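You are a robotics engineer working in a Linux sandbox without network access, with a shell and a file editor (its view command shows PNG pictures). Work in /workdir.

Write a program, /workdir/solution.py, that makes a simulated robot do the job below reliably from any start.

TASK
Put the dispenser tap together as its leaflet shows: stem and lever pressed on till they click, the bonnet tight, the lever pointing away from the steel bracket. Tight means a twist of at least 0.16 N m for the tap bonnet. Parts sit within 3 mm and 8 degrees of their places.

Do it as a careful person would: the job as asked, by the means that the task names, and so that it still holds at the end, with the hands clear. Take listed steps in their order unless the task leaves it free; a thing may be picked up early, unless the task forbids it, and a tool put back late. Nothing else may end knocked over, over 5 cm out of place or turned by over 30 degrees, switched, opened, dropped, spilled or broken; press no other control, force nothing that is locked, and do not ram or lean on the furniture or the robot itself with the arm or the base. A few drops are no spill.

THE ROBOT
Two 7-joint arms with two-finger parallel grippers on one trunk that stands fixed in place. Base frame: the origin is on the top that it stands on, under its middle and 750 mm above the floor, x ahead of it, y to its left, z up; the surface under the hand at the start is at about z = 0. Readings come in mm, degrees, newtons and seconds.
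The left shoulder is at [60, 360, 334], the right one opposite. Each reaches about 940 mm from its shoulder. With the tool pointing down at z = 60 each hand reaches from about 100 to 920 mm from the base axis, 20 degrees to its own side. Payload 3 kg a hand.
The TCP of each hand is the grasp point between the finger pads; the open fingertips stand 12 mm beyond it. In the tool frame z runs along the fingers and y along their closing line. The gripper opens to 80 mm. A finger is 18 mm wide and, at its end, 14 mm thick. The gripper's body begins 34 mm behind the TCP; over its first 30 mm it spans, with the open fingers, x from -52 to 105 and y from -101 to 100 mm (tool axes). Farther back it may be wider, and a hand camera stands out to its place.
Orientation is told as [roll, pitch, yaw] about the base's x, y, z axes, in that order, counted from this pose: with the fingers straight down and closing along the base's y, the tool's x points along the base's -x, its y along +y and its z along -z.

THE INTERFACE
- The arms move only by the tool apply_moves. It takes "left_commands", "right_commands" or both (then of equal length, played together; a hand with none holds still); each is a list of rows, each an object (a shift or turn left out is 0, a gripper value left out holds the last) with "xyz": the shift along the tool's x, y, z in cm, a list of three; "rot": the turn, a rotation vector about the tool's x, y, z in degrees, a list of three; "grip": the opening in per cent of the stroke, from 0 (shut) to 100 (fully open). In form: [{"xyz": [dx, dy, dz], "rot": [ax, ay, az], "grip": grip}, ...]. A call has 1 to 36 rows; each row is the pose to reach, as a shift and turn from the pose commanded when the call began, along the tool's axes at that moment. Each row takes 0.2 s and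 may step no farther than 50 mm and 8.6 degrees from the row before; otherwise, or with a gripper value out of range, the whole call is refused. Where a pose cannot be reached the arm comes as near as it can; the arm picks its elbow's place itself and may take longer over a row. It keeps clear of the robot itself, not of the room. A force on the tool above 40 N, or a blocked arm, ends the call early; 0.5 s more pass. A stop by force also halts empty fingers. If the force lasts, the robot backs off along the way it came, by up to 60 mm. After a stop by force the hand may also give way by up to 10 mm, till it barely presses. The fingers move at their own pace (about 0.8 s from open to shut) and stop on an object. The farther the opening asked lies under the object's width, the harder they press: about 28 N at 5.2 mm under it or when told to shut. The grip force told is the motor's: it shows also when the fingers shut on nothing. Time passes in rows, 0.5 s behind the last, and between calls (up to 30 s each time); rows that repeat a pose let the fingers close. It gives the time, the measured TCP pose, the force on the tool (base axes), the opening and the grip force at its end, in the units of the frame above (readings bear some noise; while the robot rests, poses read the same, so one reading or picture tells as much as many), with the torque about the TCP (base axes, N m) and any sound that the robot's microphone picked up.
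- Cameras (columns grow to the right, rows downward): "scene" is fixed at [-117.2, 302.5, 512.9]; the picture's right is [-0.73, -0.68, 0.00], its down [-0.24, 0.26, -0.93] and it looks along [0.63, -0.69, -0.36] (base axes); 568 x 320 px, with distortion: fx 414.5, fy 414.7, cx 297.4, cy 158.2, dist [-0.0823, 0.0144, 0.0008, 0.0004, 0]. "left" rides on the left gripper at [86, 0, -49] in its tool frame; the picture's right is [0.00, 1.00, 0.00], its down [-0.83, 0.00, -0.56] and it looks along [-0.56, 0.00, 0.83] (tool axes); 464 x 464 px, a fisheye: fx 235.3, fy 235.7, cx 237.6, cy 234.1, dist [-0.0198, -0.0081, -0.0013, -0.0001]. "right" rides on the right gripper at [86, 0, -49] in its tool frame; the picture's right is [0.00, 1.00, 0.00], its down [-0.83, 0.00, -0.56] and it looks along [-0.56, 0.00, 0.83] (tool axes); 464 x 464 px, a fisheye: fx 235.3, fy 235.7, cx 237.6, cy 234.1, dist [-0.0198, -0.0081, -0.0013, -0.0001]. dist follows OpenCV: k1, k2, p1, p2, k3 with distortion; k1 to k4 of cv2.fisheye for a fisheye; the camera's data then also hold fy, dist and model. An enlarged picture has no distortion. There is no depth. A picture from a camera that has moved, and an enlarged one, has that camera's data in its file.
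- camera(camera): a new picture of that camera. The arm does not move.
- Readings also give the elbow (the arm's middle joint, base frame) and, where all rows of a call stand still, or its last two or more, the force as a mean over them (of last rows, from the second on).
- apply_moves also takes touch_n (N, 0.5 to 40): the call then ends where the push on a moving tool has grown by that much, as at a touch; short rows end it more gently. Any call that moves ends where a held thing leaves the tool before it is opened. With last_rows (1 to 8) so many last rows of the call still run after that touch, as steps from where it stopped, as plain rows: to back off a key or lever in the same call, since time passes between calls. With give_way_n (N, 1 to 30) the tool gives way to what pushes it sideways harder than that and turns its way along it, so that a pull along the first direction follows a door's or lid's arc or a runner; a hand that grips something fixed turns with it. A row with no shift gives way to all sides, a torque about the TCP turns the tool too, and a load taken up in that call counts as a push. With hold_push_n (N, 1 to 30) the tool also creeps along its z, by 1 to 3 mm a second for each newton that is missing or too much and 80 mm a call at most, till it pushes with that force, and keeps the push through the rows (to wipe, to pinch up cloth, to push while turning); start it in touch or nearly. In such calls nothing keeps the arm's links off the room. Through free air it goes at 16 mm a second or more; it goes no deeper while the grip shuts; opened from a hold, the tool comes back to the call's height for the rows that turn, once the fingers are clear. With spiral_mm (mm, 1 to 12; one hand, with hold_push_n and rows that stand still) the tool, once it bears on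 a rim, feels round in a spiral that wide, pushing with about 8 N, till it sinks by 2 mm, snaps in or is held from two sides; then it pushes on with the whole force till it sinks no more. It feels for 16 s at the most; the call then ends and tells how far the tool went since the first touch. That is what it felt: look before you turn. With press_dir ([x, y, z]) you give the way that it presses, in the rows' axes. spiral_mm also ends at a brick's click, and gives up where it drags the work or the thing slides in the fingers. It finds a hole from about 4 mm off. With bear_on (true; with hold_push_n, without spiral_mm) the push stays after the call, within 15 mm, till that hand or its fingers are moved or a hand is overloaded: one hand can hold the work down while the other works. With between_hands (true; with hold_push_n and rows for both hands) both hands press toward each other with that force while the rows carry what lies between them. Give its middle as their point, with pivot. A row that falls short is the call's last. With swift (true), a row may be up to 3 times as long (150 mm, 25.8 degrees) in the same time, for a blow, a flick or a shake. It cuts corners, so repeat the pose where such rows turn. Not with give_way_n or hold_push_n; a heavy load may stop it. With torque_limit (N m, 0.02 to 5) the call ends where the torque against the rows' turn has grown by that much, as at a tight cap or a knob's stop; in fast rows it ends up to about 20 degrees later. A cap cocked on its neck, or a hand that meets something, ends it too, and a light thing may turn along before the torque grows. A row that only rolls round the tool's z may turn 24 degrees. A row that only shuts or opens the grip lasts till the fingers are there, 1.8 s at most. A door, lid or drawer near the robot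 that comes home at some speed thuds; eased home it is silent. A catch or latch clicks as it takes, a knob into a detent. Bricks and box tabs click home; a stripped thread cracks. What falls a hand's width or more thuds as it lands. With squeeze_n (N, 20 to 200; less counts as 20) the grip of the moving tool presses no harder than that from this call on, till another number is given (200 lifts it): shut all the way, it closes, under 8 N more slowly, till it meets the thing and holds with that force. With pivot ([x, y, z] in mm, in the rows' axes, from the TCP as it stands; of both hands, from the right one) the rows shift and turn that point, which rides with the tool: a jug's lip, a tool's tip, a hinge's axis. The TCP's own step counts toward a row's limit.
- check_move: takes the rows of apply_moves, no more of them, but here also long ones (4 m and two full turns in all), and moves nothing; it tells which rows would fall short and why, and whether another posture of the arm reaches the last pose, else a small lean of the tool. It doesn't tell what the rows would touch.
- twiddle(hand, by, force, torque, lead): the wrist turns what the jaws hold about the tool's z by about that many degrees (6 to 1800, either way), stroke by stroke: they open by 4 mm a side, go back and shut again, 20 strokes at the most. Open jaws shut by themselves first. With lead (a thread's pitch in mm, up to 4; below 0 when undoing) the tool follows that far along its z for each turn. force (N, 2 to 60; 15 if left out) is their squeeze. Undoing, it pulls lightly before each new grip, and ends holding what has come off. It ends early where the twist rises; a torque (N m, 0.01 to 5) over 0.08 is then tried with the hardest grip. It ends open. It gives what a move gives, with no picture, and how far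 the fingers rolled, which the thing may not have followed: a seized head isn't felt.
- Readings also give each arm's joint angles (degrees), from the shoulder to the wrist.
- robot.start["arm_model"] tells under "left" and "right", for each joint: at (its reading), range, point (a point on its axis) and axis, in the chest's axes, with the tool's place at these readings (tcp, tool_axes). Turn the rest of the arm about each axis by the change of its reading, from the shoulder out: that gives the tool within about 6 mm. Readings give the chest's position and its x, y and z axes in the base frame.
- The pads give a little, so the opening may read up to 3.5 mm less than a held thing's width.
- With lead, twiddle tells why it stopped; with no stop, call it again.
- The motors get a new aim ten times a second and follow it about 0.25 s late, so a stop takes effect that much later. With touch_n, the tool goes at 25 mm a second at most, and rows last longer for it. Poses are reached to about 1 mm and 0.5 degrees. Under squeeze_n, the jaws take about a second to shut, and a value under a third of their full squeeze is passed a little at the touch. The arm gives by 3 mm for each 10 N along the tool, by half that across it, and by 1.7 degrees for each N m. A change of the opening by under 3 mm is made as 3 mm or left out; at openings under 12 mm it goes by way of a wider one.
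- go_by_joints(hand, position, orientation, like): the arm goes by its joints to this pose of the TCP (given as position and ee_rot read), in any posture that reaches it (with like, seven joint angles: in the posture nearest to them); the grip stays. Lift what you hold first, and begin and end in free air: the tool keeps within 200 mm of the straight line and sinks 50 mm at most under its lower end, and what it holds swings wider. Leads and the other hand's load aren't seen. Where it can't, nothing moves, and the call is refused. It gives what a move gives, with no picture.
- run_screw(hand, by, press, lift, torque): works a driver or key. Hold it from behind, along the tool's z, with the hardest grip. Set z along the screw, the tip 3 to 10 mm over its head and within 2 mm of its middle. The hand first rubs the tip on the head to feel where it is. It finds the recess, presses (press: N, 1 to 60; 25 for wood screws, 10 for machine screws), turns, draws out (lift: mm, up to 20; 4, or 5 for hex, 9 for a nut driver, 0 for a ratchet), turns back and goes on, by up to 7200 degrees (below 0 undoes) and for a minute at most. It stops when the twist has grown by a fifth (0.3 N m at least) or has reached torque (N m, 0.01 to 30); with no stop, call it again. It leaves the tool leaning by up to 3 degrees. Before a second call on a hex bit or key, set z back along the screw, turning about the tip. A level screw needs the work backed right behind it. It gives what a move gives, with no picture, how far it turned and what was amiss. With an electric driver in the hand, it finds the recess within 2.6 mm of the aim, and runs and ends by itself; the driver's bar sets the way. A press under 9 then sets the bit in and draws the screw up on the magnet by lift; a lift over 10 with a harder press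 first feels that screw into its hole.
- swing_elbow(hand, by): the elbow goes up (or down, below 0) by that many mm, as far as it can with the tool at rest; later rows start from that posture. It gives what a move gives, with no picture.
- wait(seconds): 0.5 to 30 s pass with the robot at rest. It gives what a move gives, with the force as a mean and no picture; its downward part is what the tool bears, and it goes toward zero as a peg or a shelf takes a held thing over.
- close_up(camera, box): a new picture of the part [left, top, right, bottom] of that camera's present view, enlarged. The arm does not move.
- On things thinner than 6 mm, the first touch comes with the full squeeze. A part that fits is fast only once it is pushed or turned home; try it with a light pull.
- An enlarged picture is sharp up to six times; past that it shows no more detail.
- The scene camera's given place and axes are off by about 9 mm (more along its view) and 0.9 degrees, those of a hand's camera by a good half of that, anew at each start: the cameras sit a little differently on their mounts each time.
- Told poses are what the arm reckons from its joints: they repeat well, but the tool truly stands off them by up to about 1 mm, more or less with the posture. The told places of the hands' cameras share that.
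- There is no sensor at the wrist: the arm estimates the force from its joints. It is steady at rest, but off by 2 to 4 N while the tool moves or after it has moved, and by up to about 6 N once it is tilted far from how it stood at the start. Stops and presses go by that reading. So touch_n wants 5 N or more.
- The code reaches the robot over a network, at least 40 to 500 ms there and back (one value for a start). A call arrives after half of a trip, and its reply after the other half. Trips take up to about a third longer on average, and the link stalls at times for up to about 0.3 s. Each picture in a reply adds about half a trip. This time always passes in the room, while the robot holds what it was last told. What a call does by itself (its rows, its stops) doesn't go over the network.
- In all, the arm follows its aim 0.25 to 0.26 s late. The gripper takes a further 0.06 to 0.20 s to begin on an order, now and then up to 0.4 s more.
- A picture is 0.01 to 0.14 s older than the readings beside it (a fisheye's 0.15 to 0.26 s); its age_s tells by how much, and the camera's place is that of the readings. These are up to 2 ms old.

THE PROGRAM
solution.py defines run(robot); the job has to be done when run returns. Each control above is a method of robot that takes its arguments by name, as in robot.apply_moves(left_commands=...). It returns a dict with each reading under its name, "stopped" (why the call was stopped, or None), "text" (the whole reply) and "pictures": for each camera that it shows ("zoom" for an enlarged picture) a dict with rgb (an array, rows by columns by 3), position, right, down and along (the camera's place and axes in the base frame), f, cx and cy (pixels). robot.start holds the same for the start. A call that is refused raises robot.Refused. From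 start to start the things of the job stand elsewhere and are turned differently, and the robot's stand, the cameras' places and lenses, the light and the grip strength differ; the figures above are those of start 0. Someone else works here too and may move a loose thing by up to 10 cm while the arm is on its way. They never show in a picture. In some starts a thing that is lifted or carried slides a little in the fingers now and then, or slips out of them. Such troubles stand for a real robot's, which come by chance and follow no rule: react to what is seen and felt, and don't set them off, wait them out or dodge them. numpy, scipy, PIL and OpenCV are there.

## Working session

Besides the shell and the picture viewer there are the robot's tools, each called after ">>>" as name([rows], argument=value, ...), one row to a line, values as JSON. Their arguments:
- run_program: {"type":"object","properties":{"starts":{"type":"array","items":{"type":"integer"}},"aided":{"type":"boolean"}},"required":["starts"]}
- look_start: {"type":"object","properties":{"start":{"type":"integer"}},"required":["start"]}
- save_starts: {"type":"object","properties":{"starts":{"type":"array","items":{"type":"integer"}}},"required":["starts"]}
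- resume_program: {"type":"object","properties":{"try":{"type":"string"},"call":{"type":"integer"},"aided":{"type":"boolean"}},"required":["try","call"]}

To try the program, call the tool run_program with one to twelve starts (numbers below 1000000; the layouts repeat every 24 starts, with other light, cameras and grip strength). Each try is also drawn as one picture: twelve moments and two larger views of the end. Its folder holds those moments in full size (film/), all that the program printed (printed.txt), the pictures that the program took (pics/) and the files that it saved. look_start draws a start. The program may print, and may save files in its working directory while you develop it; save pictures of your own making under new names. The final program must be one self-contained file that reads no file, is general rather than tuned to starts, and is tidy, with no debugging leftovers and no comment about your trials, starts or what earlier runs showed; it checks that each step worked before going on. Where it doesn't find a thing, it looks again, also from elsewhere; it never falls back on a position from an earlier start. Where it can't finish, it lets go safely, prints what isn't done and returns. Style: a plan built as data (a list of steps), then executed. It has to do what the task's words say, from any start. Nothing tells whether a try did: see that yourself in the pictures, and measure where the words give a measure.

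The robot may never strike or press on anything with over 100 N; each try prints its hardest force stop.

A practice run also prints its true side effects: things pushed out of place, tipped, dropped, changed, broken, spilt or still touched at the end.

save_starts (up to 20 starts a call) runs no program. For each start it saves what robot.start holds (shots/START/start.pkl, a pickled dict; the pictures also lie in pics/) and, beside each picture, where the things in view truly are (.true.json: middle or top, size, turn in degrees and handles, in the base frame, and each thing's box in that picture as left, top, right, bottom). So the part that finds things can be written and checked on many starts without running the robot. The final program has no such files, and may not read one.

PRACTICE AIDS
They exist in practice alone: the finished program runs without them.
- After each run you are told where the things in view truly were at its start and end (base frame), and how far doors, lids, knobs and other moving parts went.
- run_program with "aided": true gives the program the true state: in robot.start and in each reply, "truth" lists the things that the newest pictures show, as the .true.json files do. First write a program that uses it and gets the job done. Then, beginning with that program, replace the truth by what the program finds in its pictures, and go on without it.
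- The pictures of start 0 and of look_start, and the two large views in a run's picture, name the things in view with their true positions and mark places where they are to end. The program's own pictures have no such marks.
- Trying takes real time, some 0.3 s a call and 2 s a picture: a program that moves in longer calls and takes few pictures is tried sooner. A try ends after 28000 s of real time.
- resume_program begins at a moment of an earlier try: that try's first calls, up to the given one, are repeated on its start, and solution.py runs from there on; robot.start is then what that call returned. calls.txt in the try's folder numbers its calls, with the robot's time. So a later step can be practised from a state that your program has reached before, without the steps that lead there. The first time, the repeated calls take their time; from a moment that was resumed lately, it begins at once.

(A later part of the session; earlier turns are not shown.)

```bash
cd /workdir && ls && wc -l src/*.py && cat src/a_core.py src/b_models.py
```

```text
__pycache__
ba.py
ba2.py
dbg.py
dev.py
ex1.py
ex2.py
ex3.py
ex4.py
ex5.py
ex6.py
ex7.py
ex8.py
ex9.py
exl.py
exlib.py
geo.py
lib0.py
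mk.sh
mont.py
ov.py
padfit.py
padfit2.py
pics
runs
shapefit.py
shots
solution.py
src
src_v1
start0
t1.py
t2.py
t3.py
t4.py
t5.py
t6.py
t7.py
tab.py
v
  178 src/a_core.py
  142 src/b_models.py
  185 src/c_vision.py
   86 src/d_kinematics.py
   88 src/e_collision.py
   58 src/g_arm.py
   69 src/h_eye.py
  355 src/i_survey.py
  273 src/j_plan.py
  123 src/k_hand.py
 1557 total
"""Assembles the dispenser tap: seal cup, stem, spring, bonnet, lever.

Lengths are mm, angles degrees, poses 4x4 matrices in the robot's base frame.
"""
import functools
import itertools

import cv2
import numpy as np
from scipy import ndimage
from scipy.spatial import ConvexHull
from scipy.spatial.transform import Rotation

X, Y, Z = np.eye(3)


class Failed(Exception):
    """A step did not work out."""


# ---------------------------------------------------------------- geometry

def unit(v):
    v = np.asarray(v, float)
    return v / np.maximum(np.linalg.norm(v, axis=-1, keepdims=True), 1e-12)


def turn(vector):
    return Rotation.from_rotvec(np.asarray(vector, float), degrees=True).as_matrix()


def turn_of(matrix):
    return Rotation.from_matrix(matrix).as_rotvec(degrees=True)


def pose(place=(0, 0, 0), axes=np.eye(3)):
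    out = np.eye(4)
    out[:3, :3], out[:3, 3] = axes, place
    return out


def inverse(frame):
    return pose(-frame[:3, :3].T @ frame[:3, 3], frame[:3, :3].T)


def carry(frame, points):
    return np.asarray(points, float) @ frame[:3, :3].T + frame[:3, 3]


def carry_each(frames, points):
    return points @ frames[:, :3, :3].transpose(0, 2, 1) + frames[:, None, :3, 3]


def shifted(frame, by):
    return pose(frame[:3, 3] + by, frame[:3, :3])


def nudged(frame, step):
    """The pose shifted by step[:3] and turned by step[3:] about its own origin (outer axes)."""
    return pose(frame[:3, 3] + step[:3], turn(step[3:]) @ frame[:3, :3])


def pivoted(frame, point, axes):
    """The pose turned about a point."""
    return pose(point, axes) @ shifted(frame, -np.asarray(point))


def spun(frame, degrees):
    """The pose turned about its own z."""
    return frame @ pose(axes=turn(degrees * Z))


def difference(start, goal):
    """The step by which one pose is nudged into the other."""
    return np.r_[goal[:3, 3] - start[:3, 3], turn_of(goal[:3, :3] @ start[:3, :3].T)]


def angle(a, b):
    return float(np.degrees(np.arccos(np.clip(unit(a) @ unit(b), -1, 1))))


def swing(a, b):
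    """The smallest turn that takes direction a to direction b."""
    axis = np.cross(a, b)
    if np.linalg.norm(axis) < 1e-9:
        axis = np.cross(a, X if abs(unit(a)[0]) < 0.9 else Y)
    return turn(unit(axis) * angle(a, b))


def heading(yaw):
    return np.array([np.cos(np.radians(yaw)), np.sin(np.radians(yaw)), 0.0])


def yaw_of(v):
    return float(np.degrees(np.arctan2(v[1], v[0])))


def wrap(degrees):
    return (degrees + 180) % 360 - 180


def box(xs, ys, zs):
    return np.array(list(itertools.product(xs, ys, zs)), float)


def lathe(*profile, sides=40):
    """Points of a round body about z, from (radius, height) pairs."""
    a = np.arange(sides) * 2 * np.pi / sides
    return np.vstack([np.c_[r * np.cos(a), r * np.sin(a), np.full(sides, z)] for r, z in profile])


def skin(spacing, *clouds):
    """Points spread over the faces of convex solids."""
    points = []
    for cloud in clouds:
        for a, b, c in cloud[ConvexHull(cloud).simplices]:
            count = int(3 * max(np.linalg.norm(e) for e in (b - a, c - b, a - c)) / spacing) + 1
            u, v = np.array([(i, j) for i in range(count + 1) for j in range(count + 1 - i)]).T / count
            points.append(a + np.outer(u, b - a) + np.outer(v, c - a))
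    corners = np.vstack(clouds)
    points = np.vstack(points)
    return np.vstack([corners, points[np.unique((points / spacing).round(), axis=0, return_index=True)[1]]])


class Shape:
    """A union of convex solids, each given by points, with samples along its edges."""

    def __init__(self, *clouds, spacing=None):
        self.clouds = [np.asarray(c, float) for c in clouds]
        self.points = np.vstack(self.clouds)
        hulls = [ConvexHull(c) for c in self.clouds]
        self.planes = [np.unique(h.equations.round(4) + 0.0, axis=0) for h in hulls]
        if spacing:
            self._sample_edges(hulls, spacing)

    def _sample_edges(self, hulls, spacing):
        rows = []
        for index, hull in enumerate(hulls):
            for face, neighbours in enumerate(hull.neighbors):
                for k, other in enumerate(neighbours):
                    n1, n2 = hull.equations[face, :3], hull.equations[other, :3]
                    if other < face or n1 @ n2 > 0.99999:
                        continue
                    a, b = hull.points[np.delete(hull.simplices[face], k)]
                    length = np.linalg.norm(b - a)
                    count = int(np.ceil(length / spacing))
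                    rows += [[*(a + (b - a) * (i + 0.5) / count), *((b - a) / length), *n1, *n2,
                              length / count, index] for i in range(count)]
        rows = np.array(rows)
        self.at, self.along, self.n1, self.n2 = (rows[:, i:i + 3] for i in (0, 3, 6, 9))
        self.length, self.owner = rows[:, 12], rows[:, 13]
        self.sharp = (self.n1 * self.n2).sum(1) < 0.88

    def distance(self, points):
        """A lower bound on each point's distance from the shape; below zero inside."""
        return np.min([(points @ p[:, :3].T + p[:, 3]).max(-1) for p in self.planes], axis=0)

    def hides(self, eye, points, owner=None):
        """Which of the points cannot be seen from the eye."""
        hidden = np.zeros(len(points), bool)
        for index, p in enumerate(self.planes):
            start = p[:, :3] @ eye + p[:, 3] + 0.02
            slope = (points - eye) @ p[:, :3].T
            t = -start / np.where(abs(slope) < 1e-9, 1e-9, slope)
            enter = np.where(slope < 0, t, 0).max(1)
            leave = np.where(slope >= 0, t, 1).min(1)
            cut = enter < np.minimum(leave, 1)
            hidden |= cut if owner is None else cut & (owner != index)
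        return hidden

    def seen(self, view, frame):
        """Points, directions and lengths of the edges that the view should show of it at that pose."""
        eye = carry(inverse(frame), view.eye)
        front1, front2 = ((normals * (eye - self.at)).sum(1) > 0 for normals in (self.n1, self.n2))
        shown = np.flatnonzero((front1 != front2) | (self.sharp & front1))
        shown = shown[~self.hides(eye, self.at[shown], self.owner[shown])]
        shown = shown[view.shows(carry(frame, self.at[shown]))]
        return self.at[shown], self.along[shown], self.length[shown]


# ---------------------------------------------------------------- the things of the job

def ring(radius, height, outward=1):
    """A hole's rim, drawn as a thin disc that stands just proud of the face around it."""
    return lathe((radius, height - 0.1 * outward), (radius, height + 0.05 * outward))


def paddle():
    a = np.radians(np.arange(0, 91, 15))
    outline = np.vstack([np.c_[34 + 5.9 * np.cos(a), s * (5 + 5.9 * np.sin(a))] for s in (1, -1)] + [(6, 7), (6, -7)])
    return np.array([(x, y, z) for x, y in outline for z in (13, 17.05)])


def along_x(points, height):
    return points[:, ::-1] + Z * height


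RIM = 70.6
# The tap's frame: origin on the table under the bore, x toward the bracket's upright.
TAP = Shape(lathe((8, 37.3), (14, 43), (14, RIM)), ring(11.9, RIM), lathe((5.4, 17.6), (6.4, 37.4), sides=24),
            box((42.1, 44.9), (-29.8, 29.8), (0, 66)), box((-24.8, 44.9), (-29.8, 29.8), (0, 2.4)),
            box((-11.7, 11.7), (-51.7, 51.7), (0, 2.39)), along_x(lathe((8, 5), (8, 42.1), sides=24), 50),
            along_x(lathe((13.9, 37), (13.9, 42.1)), 50), *[lathe((5, 2.4), (5, 3.3), sides=20) + y * Y for y in (-42, 42)],
            spacing=1.5)
TAP_BULK = (lathe((8, 17), (14, 43), (14, RIM), sides=16), box((42, 45), (-30, 30), (0, 66)),
            box((0, 42), (-8, 8), (42, 58)), box((37, 64), (-14, 14), (36, 64)), box((-25, 45), (-30, 30), (0, 2.5)),
            box((-12, 12), (-52, 52), (0, 2.5)), *[lathe((6, 0), (6, 5), sides=8) + y * Y for y in (-42, 42)])
BOARD_TOP = 14.0
PEGS = [lathe((4, BOARD_TOP), (4, 26), sides=16) + (x, y, 0) for x, y in ((51.4, -40), (32.5, -13.2), (50.8, 31.3))]
BOARD = Shape(box((-82.5, 82.5), (-60, 60), (0, BOARD_TOP)), ring(10.3, BOARD_TOP) + (-54.9, 29.9, 0),
              ring(3.7, BOARD_TOP) + (0.3, 29.9, 0), *PEGS, spacing=2.5)
# The leaflet's frame: origin in the middle of its front foot, x toward its back.
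LEAFLET = Shape(np.vstack([box([0], (-210, 210), [0]), box([96], (-210, 210), [265]), box([192], (-210, 210), [0])]), spacing=6)
LEAFLET_BULK = np.vstack([box((0, 192), (-210, 210), [0]), box((94, 98), (-210, 210), [265])])


class Grip:
    """A way to hold a part: the point held and the tool's pose in the part's frame, the width held and a cost.

    give: how far short of that pose the fingers may stay. twists: how far askew they may close.
    A rough grip is good only for moving the part about on the table.
    """

    def __init__(self, point, tool, width, cost=0.0, give=3, twists=(0,), rough=False):
        self.point, self.tool, self.width, self.cost = np.array(point, float), tool, width, cost
        self.give, self.twists, self.rough = give, twists, rough

    def like(self, tool, rough=False):
        """The same grip as it has truly come about."""
        return Grip(self.point, tool, self.width, give=self.give, rough=self.rough or rough)


def grip_at(point, closing, pitch, depth, width, cost, aside=0, **options):
    """A grip on a point that lies depth beyond the TCP and aside of it, the fingers pitched about their closing line."""
    fingers = turn(pitch * closing) @ (-Z if abs(closing[2]) < 0.5 else X)
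    axes = np.c_[np.cross(closing, fingers), closing, fingers]
    cost += abs(aside) / 2 + (pitch % 15 > 0)
    return Grip(point, pose(point - axes @ (aside, 0, depth), axes), width, cost, **options)


class Part:
    """A loose part. Its frame's z is its axis, pointing up when it sits in the tap.

    Heights of its origin in the tap: seat when it is home, landing where it first comes to rest, brink where it
    is about to enter, and entered once it is surely in. fall: how far above its landing it may be let go.
    rests: which way is up, in its own frame, as it lies on a table; handiest first.
    sure: the share of its edges that fits in a good sighting. sway: how far a picture may correct its slant.
    soft: how far under its width the fingers close, if they are not to shut hard.
    """

    def __init__(self, name, solids, marks, heights, fall, rests, grips, sure, round_=True, sway=2.0, soft=None):
        self.name, self.fall, self.grips, self.sure, self.sway = name, fall, grips, sure, sway
        self.seat, self.landing, self.entered, self.brink = heights
        self.rests, self.round, self.soft = [unit(up) for up in rests], round_, soft
        self.shape = Shape(*solids, *marks, spacing=0.8)
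        self.bulk = [cloud if len(cloud) % 40 else cloud[::2] for cloud in solids]
        self.skin = skin(2, *self.bulk)
        self.middle = (self.shape.points.min(0) + self.shape.points.max(0)) / 2
        self.top = self.shape.points[:, 2].max()
        self.radius = np.linalg.norm(self.shape.points - self.middle, axis=1).max()

    def lying(self, axes, place):
        """Its pose with those axes, its middle over the place and its lowest point level with it."""
        x, y, _ = place - axes @ self.middle
        return pose((x, y, place[2] - (self.shape.points @ axes[2]).min()), axes)

    def resting(self, up, yaws, place):
        """Its poses at the place with that side up, as far as they differ."""
        yaws = yaws[:1] if self.round and abs(up[2]) > 0.99 else yaws
        return [self.lying(turn(yaw * Z) @ swing(up, Z), place) for yaw in yaws]

    def unspun(self, frame, like):
        """The same pose to this part, but turned about its axis as the other one is."""
        return pose(frame[:3, 3], swing(like[:3, 2], frame[:3, 2]) @ like[:3, :3]) if self.round else frame


def leaning(degrees):
    return turn(-degrees * Y) @ Z


PITCHES = range(-175, 181, 5)
ASKEW = (0, -10, 10, -20, 20, -30, 30, -40, 40)


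def round_grips(height, depth, width, **options):
    return [grip_at(height * Z, Y, pitch, depth, width, abs(pitch) / 10, aside, give=5, **options)
            for pitch in PITCHES for aside in (0, -5, 5)]


def stem_grips():
    places = ((27, 6.8, 0), (31, 6.8, 1.5), (37, 6.8, 3), (9.9, 14.8, 5))
    return ([grip_at(height * Z, Y, pitch, 7.5, width, cost + abs(abs(pitch) - 85) / 8, twists=ASKEW, rough=cost > 2)
             for height, width, cost in places for pitch in PITCHES]
            + [grip_at(19.5 * Z, side * Z, pitch, 7, 38.9, 8, twists=ASKEW[:5], rough=True)
               for side in (1, -1) for pitch in range(-30, 31, 5)])


def lever_grips():
    places = (((0, 0, 10), Y, 6, 17.9, 0, dict(give=8, twists=ASKEW)),
              ((15.5, 0, 13), X, 4, 49, 9, dict(give=5, twists=ASKEW[:5])),
              ((33, 0, 15), Y, 8, 21.6, 5, dict(twists=ASKEW[:5], rough=True)),
              ((0, 0, 9), Z, 6, 18.1, 5, dict(twists=ASKEW[:5], rough=True)))
    return [grip_at(np.array(point), side * closing, pitch, depth, width, cost + abs(pitch) / 10, aside, **options)
            for point, closing, depth, width, cost, options in places
            for side in (1, -1) for pitch in PITCHES for aside in (0, -5, 5)]


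CUP = Part("seal cup", [lathe((5.8, 0), (9.9, 5.8), (9.9, 20))], [ring(4.8, 20)], heights=(46, 46, 67.5, RIM), fall=20,
           rests=[Z, X, -Z], grips=round_grips(15, 7, 19.8) + round_grips(8, 7, 19.8, rough=True),
           sure=0.65, soft=5)
STEM = Part("stem", [lathe((2.3, 0), (3.4, 1.2), (3.4, 9.3), sides=24), lathe((7.4, 8.85), (7.4, 10.85)),
                     lathe((3.4, 10.4), (3.4, 38.2), (2.8, 38.9), sides=24)], [], heights=(57.2, 58, 62, RIM), fall=0,
            rests=[leaning(98.2)], grips=stem_grips(), sure=0.52)
SPRING = Part("spring", [lathe((7, 0), (7, 12))], [ring(5.7, 12), ring(5.7, 0, -1)], heights=(68, 68, 90, 96), fall=12,
              rests=[Z, X], grips=round_grips(7.5, 7, 14), sure=0.45, sway=0.2)
BONNET = Part("bonnet", [lathe((18, 0), (18, 13.1), (11.5, 20.8))], [ring(3.9, 20.8), ring(14.3, 0, -1)],
              heights=(63.3, 67.8, 73, 96), fall=3, rests=[Z, X, -Z], grips=round_grips(8, 5, 36), sure=0.6)
LEVER = Part("lever", [lathe((8.95, 0), (8.95, 17.1), (8, 18.1)), paddle()], [ring(4, 0, -1)], heights=(84.2, 85.3, 90, 96),
             fall=0, rests=[leaning(22), Y, -Y, -Z], grips=lever_grips(), sure=0.6, round_=False)
PARTS = (CUP, STEM, SPRING, BONNET, LEVER)
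```

```bash
cd /workdir && cat src/c_vision.py src/d_kinematics.py src/e_collision.py
```

```text
# ---------------------------------------------------------------- fitting shapes to pictures

# The hand camera's nominal pose in the tool's frame: x right, y down, z along the view.
MOUNT = pose((86, 0, -49), Rotation.from_matrix([[0, -0.82645, -0.563], [1, 0, 0], [0, -0.563, 0.82645]]).as_matrix())


class View:
    """A picture of the hand's camera, with the pose of the tool and the opening of its fingers."""

    def __init__(self, picture, tool, opening, mount):
        self.picture, self.rgb, self.tool, self.opening = picture, picture["rgb"], tool, opening
        self.f, self.centre = picture["f"], np.array([picture["cx"], picture["cy"]])
        self.fisheye = picture["dist"] if picture.get("model") == "fisheye" else None
        self.blockers = [(hand_shape(opening), tool)]
        self.set_mount(mount)
        smooth = cv2.GaussianBlur(self.rgb.astype(np.float32), (0, 0), 1.2)
        self.slopes = [cv2.Sobel(smooth, cv2.CV_32F, *d) / 8 for d in ((1, 0), (0, 1))]
        lit = smooth.max(2) > 3
        self.grain = max(float(np.percentile(np.linalg.norm(self.slopes[0], axis=2)[lit], 40)), 0.15)

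    def set_mount(self, mount):
        self.camera = self.tool @ mount
        self.eye = self.camera[:3, 3]

    def project(self, points):
        v = (np.asarray(points, float) - self.eye) @ self.camera[:3, :3]
        if self.fisheye is None:
            return self.centre + self.f * v[..., :2] / np.maximum(v[..., 2:], 1e-3)
        t = np.arctan2(np.linalg.norm(v[..., :2], axis=-1, keepdims=True), v[..., 2:])
        t = t * (1 + sum(k * t ** (2 * i + 2) for i, k in enumerate(self.fisheye)))
        return self.centre + self.f * t * unit(v[..., :2])

    def frames(self, points, border=4):
        pixels = self.project(points)
        inside = ((pixels > border) & (pixels < np.array(self.rgb.shape[1::-1]) - 1 - border)).all(-1)
        return inside & ((points - self.eye) @ self.camera[:3, 2] > 0.48 * np.linalg.norm(points - self.eye, axis=-1))

    def shows(self, points):
        shown = self.frames(points)
        for shape, frame in self.blockers:
            back = inverse(frame)
            shown[shown] = ~shape.hides(carry(back, self.eye), carry(back, points[shown]))
        return shown

    def scale(self, point):
        """Pixels to the millimetre at that point."""
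        return self.f / np.linalg.norm(point - self.eye)

    def trace(self, points, along):
        """Pixels and unit normals of edges that pass through the points."""
        pixels = self.project(points)
        step = (self.project(points + 0.1 * along) - pixels) * 10
        return pixels, unit(step) @ np.array([[0.0, 1], [-1, 0]]), np.linalg.norm(step, axis=-1)

    def edge_strength(self, pixels, normals, offsets):
        """How strongly an edge shows across each normal at each offset, in units of the grain."""
        tangents = normals @ np.array([[0.0, 1], [-1, 0]])
        line = pixels[:, None] + offsets[:, None] * normals[:, None]
        gx, gy = (sum(sample(slope, line + k * tangents[:, None]) for k in (-2.5, 0, 2.5)) / 3
                  for slope in self.slopes)
        across, lengthwise = (np.linalg.norm(gx * d[:, :1, None] + gy * d[:, 1:, None], axis=-1)
                              for d in (normals, tangents))
        return np.maximum(across - lengthwise, 0) / self.grain

    def nearest_edges(self, pixels, normals, reach):
        """The offset of the likeliest edge along each normal, and how clear it is (0 to 1)."""
        offsets = np.arange(-np.ceil(reach) - 1, np.ceil(reach) + 1.5)
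        strength = self.edge_strength(pixels, normals, offsets)
        before, here, after = strength[:, :-2], strength[:, 1:-1], strength[:, 2:]
        clear = clearness(here) * (here >= np.maximum(before, after))
        rank = clear * here ** 0.25 * np.exp(-0.5 * (offsets[1:-1] / reach) ** 2)
        best = np.arange(len(pixels)), rank.argmax(1)
        bend = np.maximum(2 * here[best] - before[best] - after[best], 1e-6)
        between = np.clip((after[best] - before[best]) / (2 * bend), -0.5, 0.5)
        return offsets[1:-1][best[1]] + between, clear[best]


def sample(image, pixels):
    pixels = np.ascontiguousarray(pixels, np.float32)
    return cv2.remap(image, pixels, None, cv2.INTER_LINEAR, borderMode=cv2.BORDER_REPLICATE)


def clearness(strength):
    return np.clip((strength - 0.8) / 2.2, 0, 1)


def adjust(sightings, frames, stiffness, reaches, anchors):
    """Moves poses till the edges of models lie on those in pictures; gives them and the share that fits.

    A sighting is a view, a model and a function that gives the model's pose from the poses sought.
    stiffness holds the poses to their anchors. reaches are the distances searched in turn.
    """
    def stepped(step):
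        return [nudged(frame, part) for frame, part in zip(frames, step.reshape(-1, 6))]

    support, count = 0.0, 6 * len(frames)
    for reach in reaches:
        trials = [stepped(0.01 * e) for e in np.eye(count)]
        slopes, gaps, weights, widths, total, fitting = [], [], [], [], 1e-9, 0.0
        for view, model, place in sightings:
            frame = place(*frames)
            own, along, length = model.seen(view, frame)
            if len(own) < 4:
                continue
            points = carry(frame, own)
            scale = view.scale(points.mean(0))
            pixels, normals, stretch = view.trace(points, along @ frame[:3, :3].T)
            offset, clear = view.nearest_edges(pixels, normals, max(reach * scale, 2))
            pull = ((view.project(points + 0.1 * np.eye(3)[:, None]) - pixels) * normals).sum(2).T * 10 / scale
            length = length * stretch / scale
            slopes.append(np.stack([((carry(place(*t), own) - points) * pull).sum(1) * 100 for t in trials], 1))
            gaps.append(offset / scale)
            weights.append(length * clear * min(scale, 3.5) ** 2 / 25)
            widths.append(np.full(len(points), max(0.4 * reach, 0.8 / scale)))
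            total += length.sum()
            fitting += (length * clear * (abs(offset) < max(1.2, 0.3 * scale))).sum()
        support = fitting / max(total, 30 * len(sightings))
        if not slopes:
            break
        slopes, gaps, weights, widths = map(np.concatenate, (slopes, gaps, weights, widths))
        drift = np.concatenate([difference(anchor, frame) for anchor, frame in zip(anchors, frames)])
        step, damping = np.zeros(count), np.diag(np.resize([0.1] * 3 + [0.005] * 3, count))
        for _ in range(4):
            trust = 4 * weights / (1 + ((gaps - slopes @ step) / widths) ** 2)
            step = np.linalg.solve((slopes.T * trust) @ slopes + stiffness + damping,
                                   slopes.T @ (trust * gaps) - stiffness @ drift)
        frames = stepped(step)
    return frames, support


def fit(model, views, frame, stiffness, reaches, pivot=np.zeros(3)):
    """Fits one model's pose, held at a point of its own, to the views; gives it and the share of its edges that fits."""
    start, back = frame @ pose(pivot), pose(-pivot)
    frames, support = adjust([(view, model, lambda f: f @ back) for view in views], [start], stiffness, reaches, [start])
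    return frames[0] @ back, support


def springs(*spreads):
    """Stiffness that lets a pose stray by about so many mm (three) and degrees (three)."""
    return np.diag(1 / np.square(spreads))


def edge_cells(view, size):
    """For eight directions, whether an edge shows in or next to each cell of that many pixels."""
    gx, gy = view.slopes
    directions = np.arange(8) * np.pi / 8
    slopes = [np.linalg.norm(gx * np.cos(a) + gy * np.sin(a), axis=2) for a in directions]
    width = int(size) | 1
    cells = []
    for k in range(8):
        found = clearness((slopes[k] - 1.5 * slopes[(k + 4) % 8]) / view.grain)
        found = cv2.dilate(cv2.blur(found, (3, 3)), np.ones((width, width), np.uint8))
        found = cv2.resize(found, None, fx=1 / size, fy=1 / size, interpolation=cv2.INTER_AREA)
        cells.append(np.pad(0.5 * found + 0.5 * cv2.dilate(found, np.ones((3, 3), np.uint8)), 1))
    return np.array(cells)


def search(model, views, frames, shifts, step, keep):
    """Tries each pose at each shift against the views' edges; gives the few best poses."""
    centre = np.mean([f[:3, 3] for f in frames], axis=0) + shifts.mean(0)
    sizes = [max(step * v.scale(centre), 1.0) for v in views]
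    maps = [edge_cells(v, s) for v, s in zip(views, sizes)]
    best = []
    for frame in frames:
        frame, score = shifted(frame, shifts.mean(0)), np.zeros(len(shifts))
        for view, size, cells in zip(views, sizes, maps):
            points, along, length = model.seen(view, frame)
            if len(points) < 4:
                continue
            pixels, normals, stretch = view.trace(carry(frame, points), along @ frame[:3, :3].T)
            length = np.cumsum(length * stretch) / view.scale(centre)
            some = np.searchsorted(length, (np.arange(90) + 0.5) * length[-1] / 90)
            direction = np.round(np.arctan2(normals[some, 1], normals[some, 0]) * 8 / np.pi).astype(int) % 8
            moved = view.project(frame[:3, 3] + shifts - shifts.mean(0)) - view.project(frame[:3, 3])
            at = np.clip(((pixels[some] + moved[:, None] + 0.5) / size + 1).astype(int), 0, cells.shape[1] - 1)
            score += (cells[direction, at[..., 1], at[..., 0]].mean(1) - 0.45) * length[-1]
        best.append((score.max(), shifted(frame, shifts[score.argmax()] - shifts.mean(0))))
    return [frame for _, frame in sorted(best, key=lambda b: -b[0])[:keep]]


def grid(span, step, heights=(0,)):
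    side = np.arange(-span, span + step / 2, step)
    return box(side, side, heights)


# ---------------------------------------------------------------- the right arm's kinematics

SHOULDER = np.array([60.0, -360, 334])
LINKS = np.array([SHOULDER, (0, 0, 0), (0, 0, 316), (82.5, 0, 0), (-82.5, 0, 384), (0, 0, 0), (-88, 0, 207)])
JOINT_AXES = (2, 1, 2, 1, 2, 1, 2)
JOINT_RANGE = np.array([(-164, 164), (-99, 99), (-164, 164), (6, 174), (-164, 164), (-33, 179), (-209, 119)])


def about(axis, radians):
    """A stack of turns about one coordinate axis."""
    i, j = (axis + 1) % 3, (axis + 2) % 3
    out = np.zeros(np.shape(radians) + (3, 3))
    out[..., axis, axis] = 1
    out[..., i, i] = out[..., j, j] = np.cos(radians)
    out[..., j, i] = np.sin(radians)
    out[..., i, j] = -out[..., j, i]
    return out


def link_frames(joints):
    """The poses of the seven links for each posture; the last one is the tool's."""
    joints = np.radians(joints)
    frames = np.zeros(joints.shape + (4, 4))
    frames[..., 3, 3] = 1
    place, axes = np.zeros(3), np.eye(3)
    for i, (link, axis) in enumerate(zip(LINKS, JOINT_AXES)):
        place = place + axes @ link
        axes = axes @ about(axis, joints[..., i])
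        frames[..., i, :3, :3], frames[..., i, :3, 3] = axes, place
    return frames


def tool_at(joints):
    return link_frames(joints)[..., 6, :, :]


def joint_room(joints):
    """Degrees left to the nearest joint limit."""
    return np.minimum(joints - JOINT_RANGE[:, 0], JOINT_RANGE[:, 1] - joints).min(-1)


def postures(tool, step=4):
    """Postures that put the tool at that pose, sampled along the last joint."""
    q7 = np.radians(np.arange(*JOINT_RANGE[6], step)).repeat(2)
    branch = np.resize([1, -1], len(q7))
    wrist_axes = tool[:3, :3] @ about(2, -q7)
    reach = SHOULDER - tool[:3, 3] + wrist_axes @ LINKS[6]
    upper, lower = LINKS[2] + LINKS[3], LINKS[4]
    a, b, far = np.linalg.norm(upper), np.linalg.norm(lower), np.linalg.norm(reach, axis=1)
    with np.errstate(invalid="ignore"):
        q4 = np.radians(angle(upper, lower)) + np.arccos((far ** 2 - a * a - b * b) / (2 * a * b))
        back = -about(1, -q4) @ upper - lower
        x, y, z = np.einsum("nji,nj->in", wrist_axes, reach)
        q6 = branch * np.arccos(back[:, 2] / np.hypot(x, z)) - np.arctan2(x, z)
    q5 = np.arctan2(0, back[:, 0]) - np.arctan2(y, np.cos(q6) * x + np.sin(q6) * z)
    m = wrist_axes @ (about(1, q4) @ about(2, q5) @ about(1, q6)).transpose(0, 2, 1)
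    q1, q3 = np.arctan2(m[:, 1, 2], m[:, 0, 2]), np.arctan2(m[:, 2, 1], -m[:, 2, 0])
    q2 = np.arctan2(np.hypot(m[:, 0, 2], m[:, 1, 2]), m[:, 2, 2])
    found = np.degrees(np.r_[np.c_[q1, q2, q3, q4, q5, q6, q7], np.c_[q1 + np.pi, -q2, q3 + np.pi, q4, q5, q6, q7]])
    middle = JOINT_RANGE.mean(1)
    found = wrap(found - middle) + middle
    return found[joint_room(found) > 0]


def between(start, goal, step, turn_step):
    """Poses along the straight way from one pose to another, the goal included."""
    way = difference(start, goal)
    count = int(max(np.linalg.norm(way[:3]) / step, np.linalg.norm(way[3:]) / turn_step)) + 1
    return [nudged(start, way * (i + 1) / count) for i in range(count)]


def follow(joints, tools):
    """The postures that the arm takes, with the least joint motion, along a row of tool poses."""
    path = []
    for tool in tools:
        for _ in range(3):
            frames = link_frames(joints)
            axes = frames[np.arange(7), :3, JOINT_AXES]
            slopes = np.c_[np.cross(axes, frames[6, :3, 3] - frames[:, :3, 3]) / 300, axes].T
            gap = np.r_[(tool[:3, 3] - frames[6, :3, 3]) / 300,
                        np.radians(turn_of(tool[:3, :3] @ frames[6, :3, :3].T))]
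            joints = joints + np.degrees(slopes.T @ np.linalg.solve(slopes @ slopes.T + 1e-4 * np.eye(6), gap))
        path.append(joints)


# ---------------------------------------------------------------- keeping clear

def prism(outline, ys):
    """A solid from an outline in x and z, drawn out along y."""
    return np.array([(x, y, z) for x, z in outline for y in ys], float)


FINGER = (prism([(s * x, z) for s in (-1, 1) for x, z in ((8.8, -6), (8.8, 9.5), (6.5, 12))], (0, 15)),
          np.vstack([box((-9, 9), (8, 15), [4]), box((-10.5, 10.5), (12, 27), (-24, -34))]))
PALM = (box((-20, 20), (-103, 103), (-34, -100)), box((-31, 31), (-50, 50), (-75, -113)),
        box((-52, -20), (-18, 18), (-46, -84)),
        prism([(70, -50), (103, -49), (116, -72), (100, -90), (70, -80)], (-18, 18)),
        prism([(20, -85), (30, -105), (100, -90), (70, -65)], (-10, 10)),
        lathe((46, -110), (46, -165), sides=12), box((-30, 30), (-92, 80), (-113, -160)))
TRUNK = box((-250, 70), (-35, 35), (0, 1200))
PALM_MARGIN, LINK_MARGIN, SLIT = 3, 15, 0.4

# Balls that cover the arm's links: link, centre in the link's frame, radius.
BALLS = np.array([(2, 0, 0, -170, 62), (2, 0, 0, -90, 62), (3, 0, -52, 0, 62), (3, 0, 52, 0, 62),
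                  (4, 0, 0, -320, 62), (4, 0, 0, -245, 60), (4, 0, 55, -180, 45), (4, 0, 80, -120, 38),
                  (4, 0, 85, -60, 40), (4, 0, 78, 0, 54), (5, 0, 0, 0, 56), (5, -44, 0, 0, 54),
                  (5, -88, 0, -55, 48), (5, -88, 0, 0, 50), (5, -88, 0, 45, 48)], float)
# Rods that the hand and wrist must miss: link, two ends in the link's frame, radius, balls they may touch.
RODS = [(0, (0, 0, -334), (0, 0, -60), 75, 5), (1, (0, -70, 0), (0, 70, 0), 60, 6), (1, (0, 0, 0), (0, 0, 250), 62, 7),
        (4, (0, 0, -330), (0, 0, -230), 58, len(BALLS)), (4, (0, 50, -200), (0, 88, -40), 32, len(BALLS))]


class Solid:
    """An obstacle, to be missed by the margin."""

    def __init__(self, clouds, frame=np.eye(4), margin=0.0):
        self.shape, self.margin = Shape(*[carry(frame, c) for c in clouds]), margin
        self.low, self.high = self.shape.points.min(0), self.shape.points.max(0)


class Hand:
    """Points on the hand in the tool's frame, as close together as asked, and the room that each needs."""

    def __init__(self, finger_spacing, palm_spacing):
        finger, palm = skin(finger_spacing, *FINGER), skin(palm_spacing, *PALM)
        self.shut = np.vstack([finger, finger * (1, -1, 1), palm])
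        self.spread = np.outer(np.repeat([0.5, -0.5, 0], [len(finger), len(finger), len(palm)]), Y)
        self.room = np.repeat([0.0, PALM_MARGIN], [2 * len(finger), len(palm)])

    def gaps(self, solids, tools, openings, enough):
        """For each tool pose, the room that the hand keeps from the solids at that opening."""
        points = self.shut + np.reshape(openings, (-1, 1, 1)) * self.spread
        return gap(solids, carry_each(np.array(tools), points), self.room, enough)


HAND_CORNERS, COARSE_HAND, FINE_HAND = Hand(500, 500), Hand(8, 20), Hand(3.5, 10)


def hand_shape(opening):
    """What of the hand can come between its camera and a thing."""
    return Shape(PALM[0], *[(cloud + Y * opening / 2) * (1, side, 1) for cloud in FINGER for side in (1, -1)])


def gap(solids, points, room=0.0, enough=40.0):
    """For each row of points, how much more than their room they keep from the solids, up to enough."""
    room = np.broadcast_to(room, points.shape[:-1])
    least = np.full(room.shape, float(enough))
    low, high = points - room[..., None], points + room[..., None]
    lowest, highest = low.min((0, 1)), high.max((0, 1))
    for solid in solids:
        under, over = solid.low - enough - solid.margin, solid.high + enough + solid.margin
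        if (highest > under).all() and (lowest < over).all():
            near = ((high > under) & (low < over)).all(2)
            least[near] = np.minimum(least[near], solid.shape.distance(points[near]) - room[near] - solid.margin)
    return least.min(1)


def links_gap(solids, path):
    """For each posture, the room that the arm's links keep from the solids and from each other."""
    frames = link_frames(path)
    holders = frames[:, BALLS[:, 0].astype(int)]
    balls = (holders[..., :3, :3] @ BALLS[:, 1:4, None])[..., 0] + holders[..., :3, 3]
    least = gap(solids, balls, BALLS[:, 4] + LINK_MARGIN)
    points = np.concatenate([balls, carry_each(frames[:, 6], np.vstack(PALM))], axis=1)
    radii = np.r_[BALLS[:, 4], np.zeros(points.shape[1] - len(BALLS))] + LINK_MARGIN
    for link, start, end, radius, first in RODS:
        a, b = carry_each(frames[:, link], np.array([start, end], float)).transpose(1, 0, 2)[:, :, None]
        t = np.clip(((points[:, first:] - a) * (b - a)).sum(-1) / ((b - a) ** 2).sum(-1), 0, 1)
        apart = np.linalg.norm(points[:, first:] - a - t[..., None] * (b - a), axis=-1)
        least = np.minimum(least, (apart - radii[first:]).min(1) - radius)
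    return least
```

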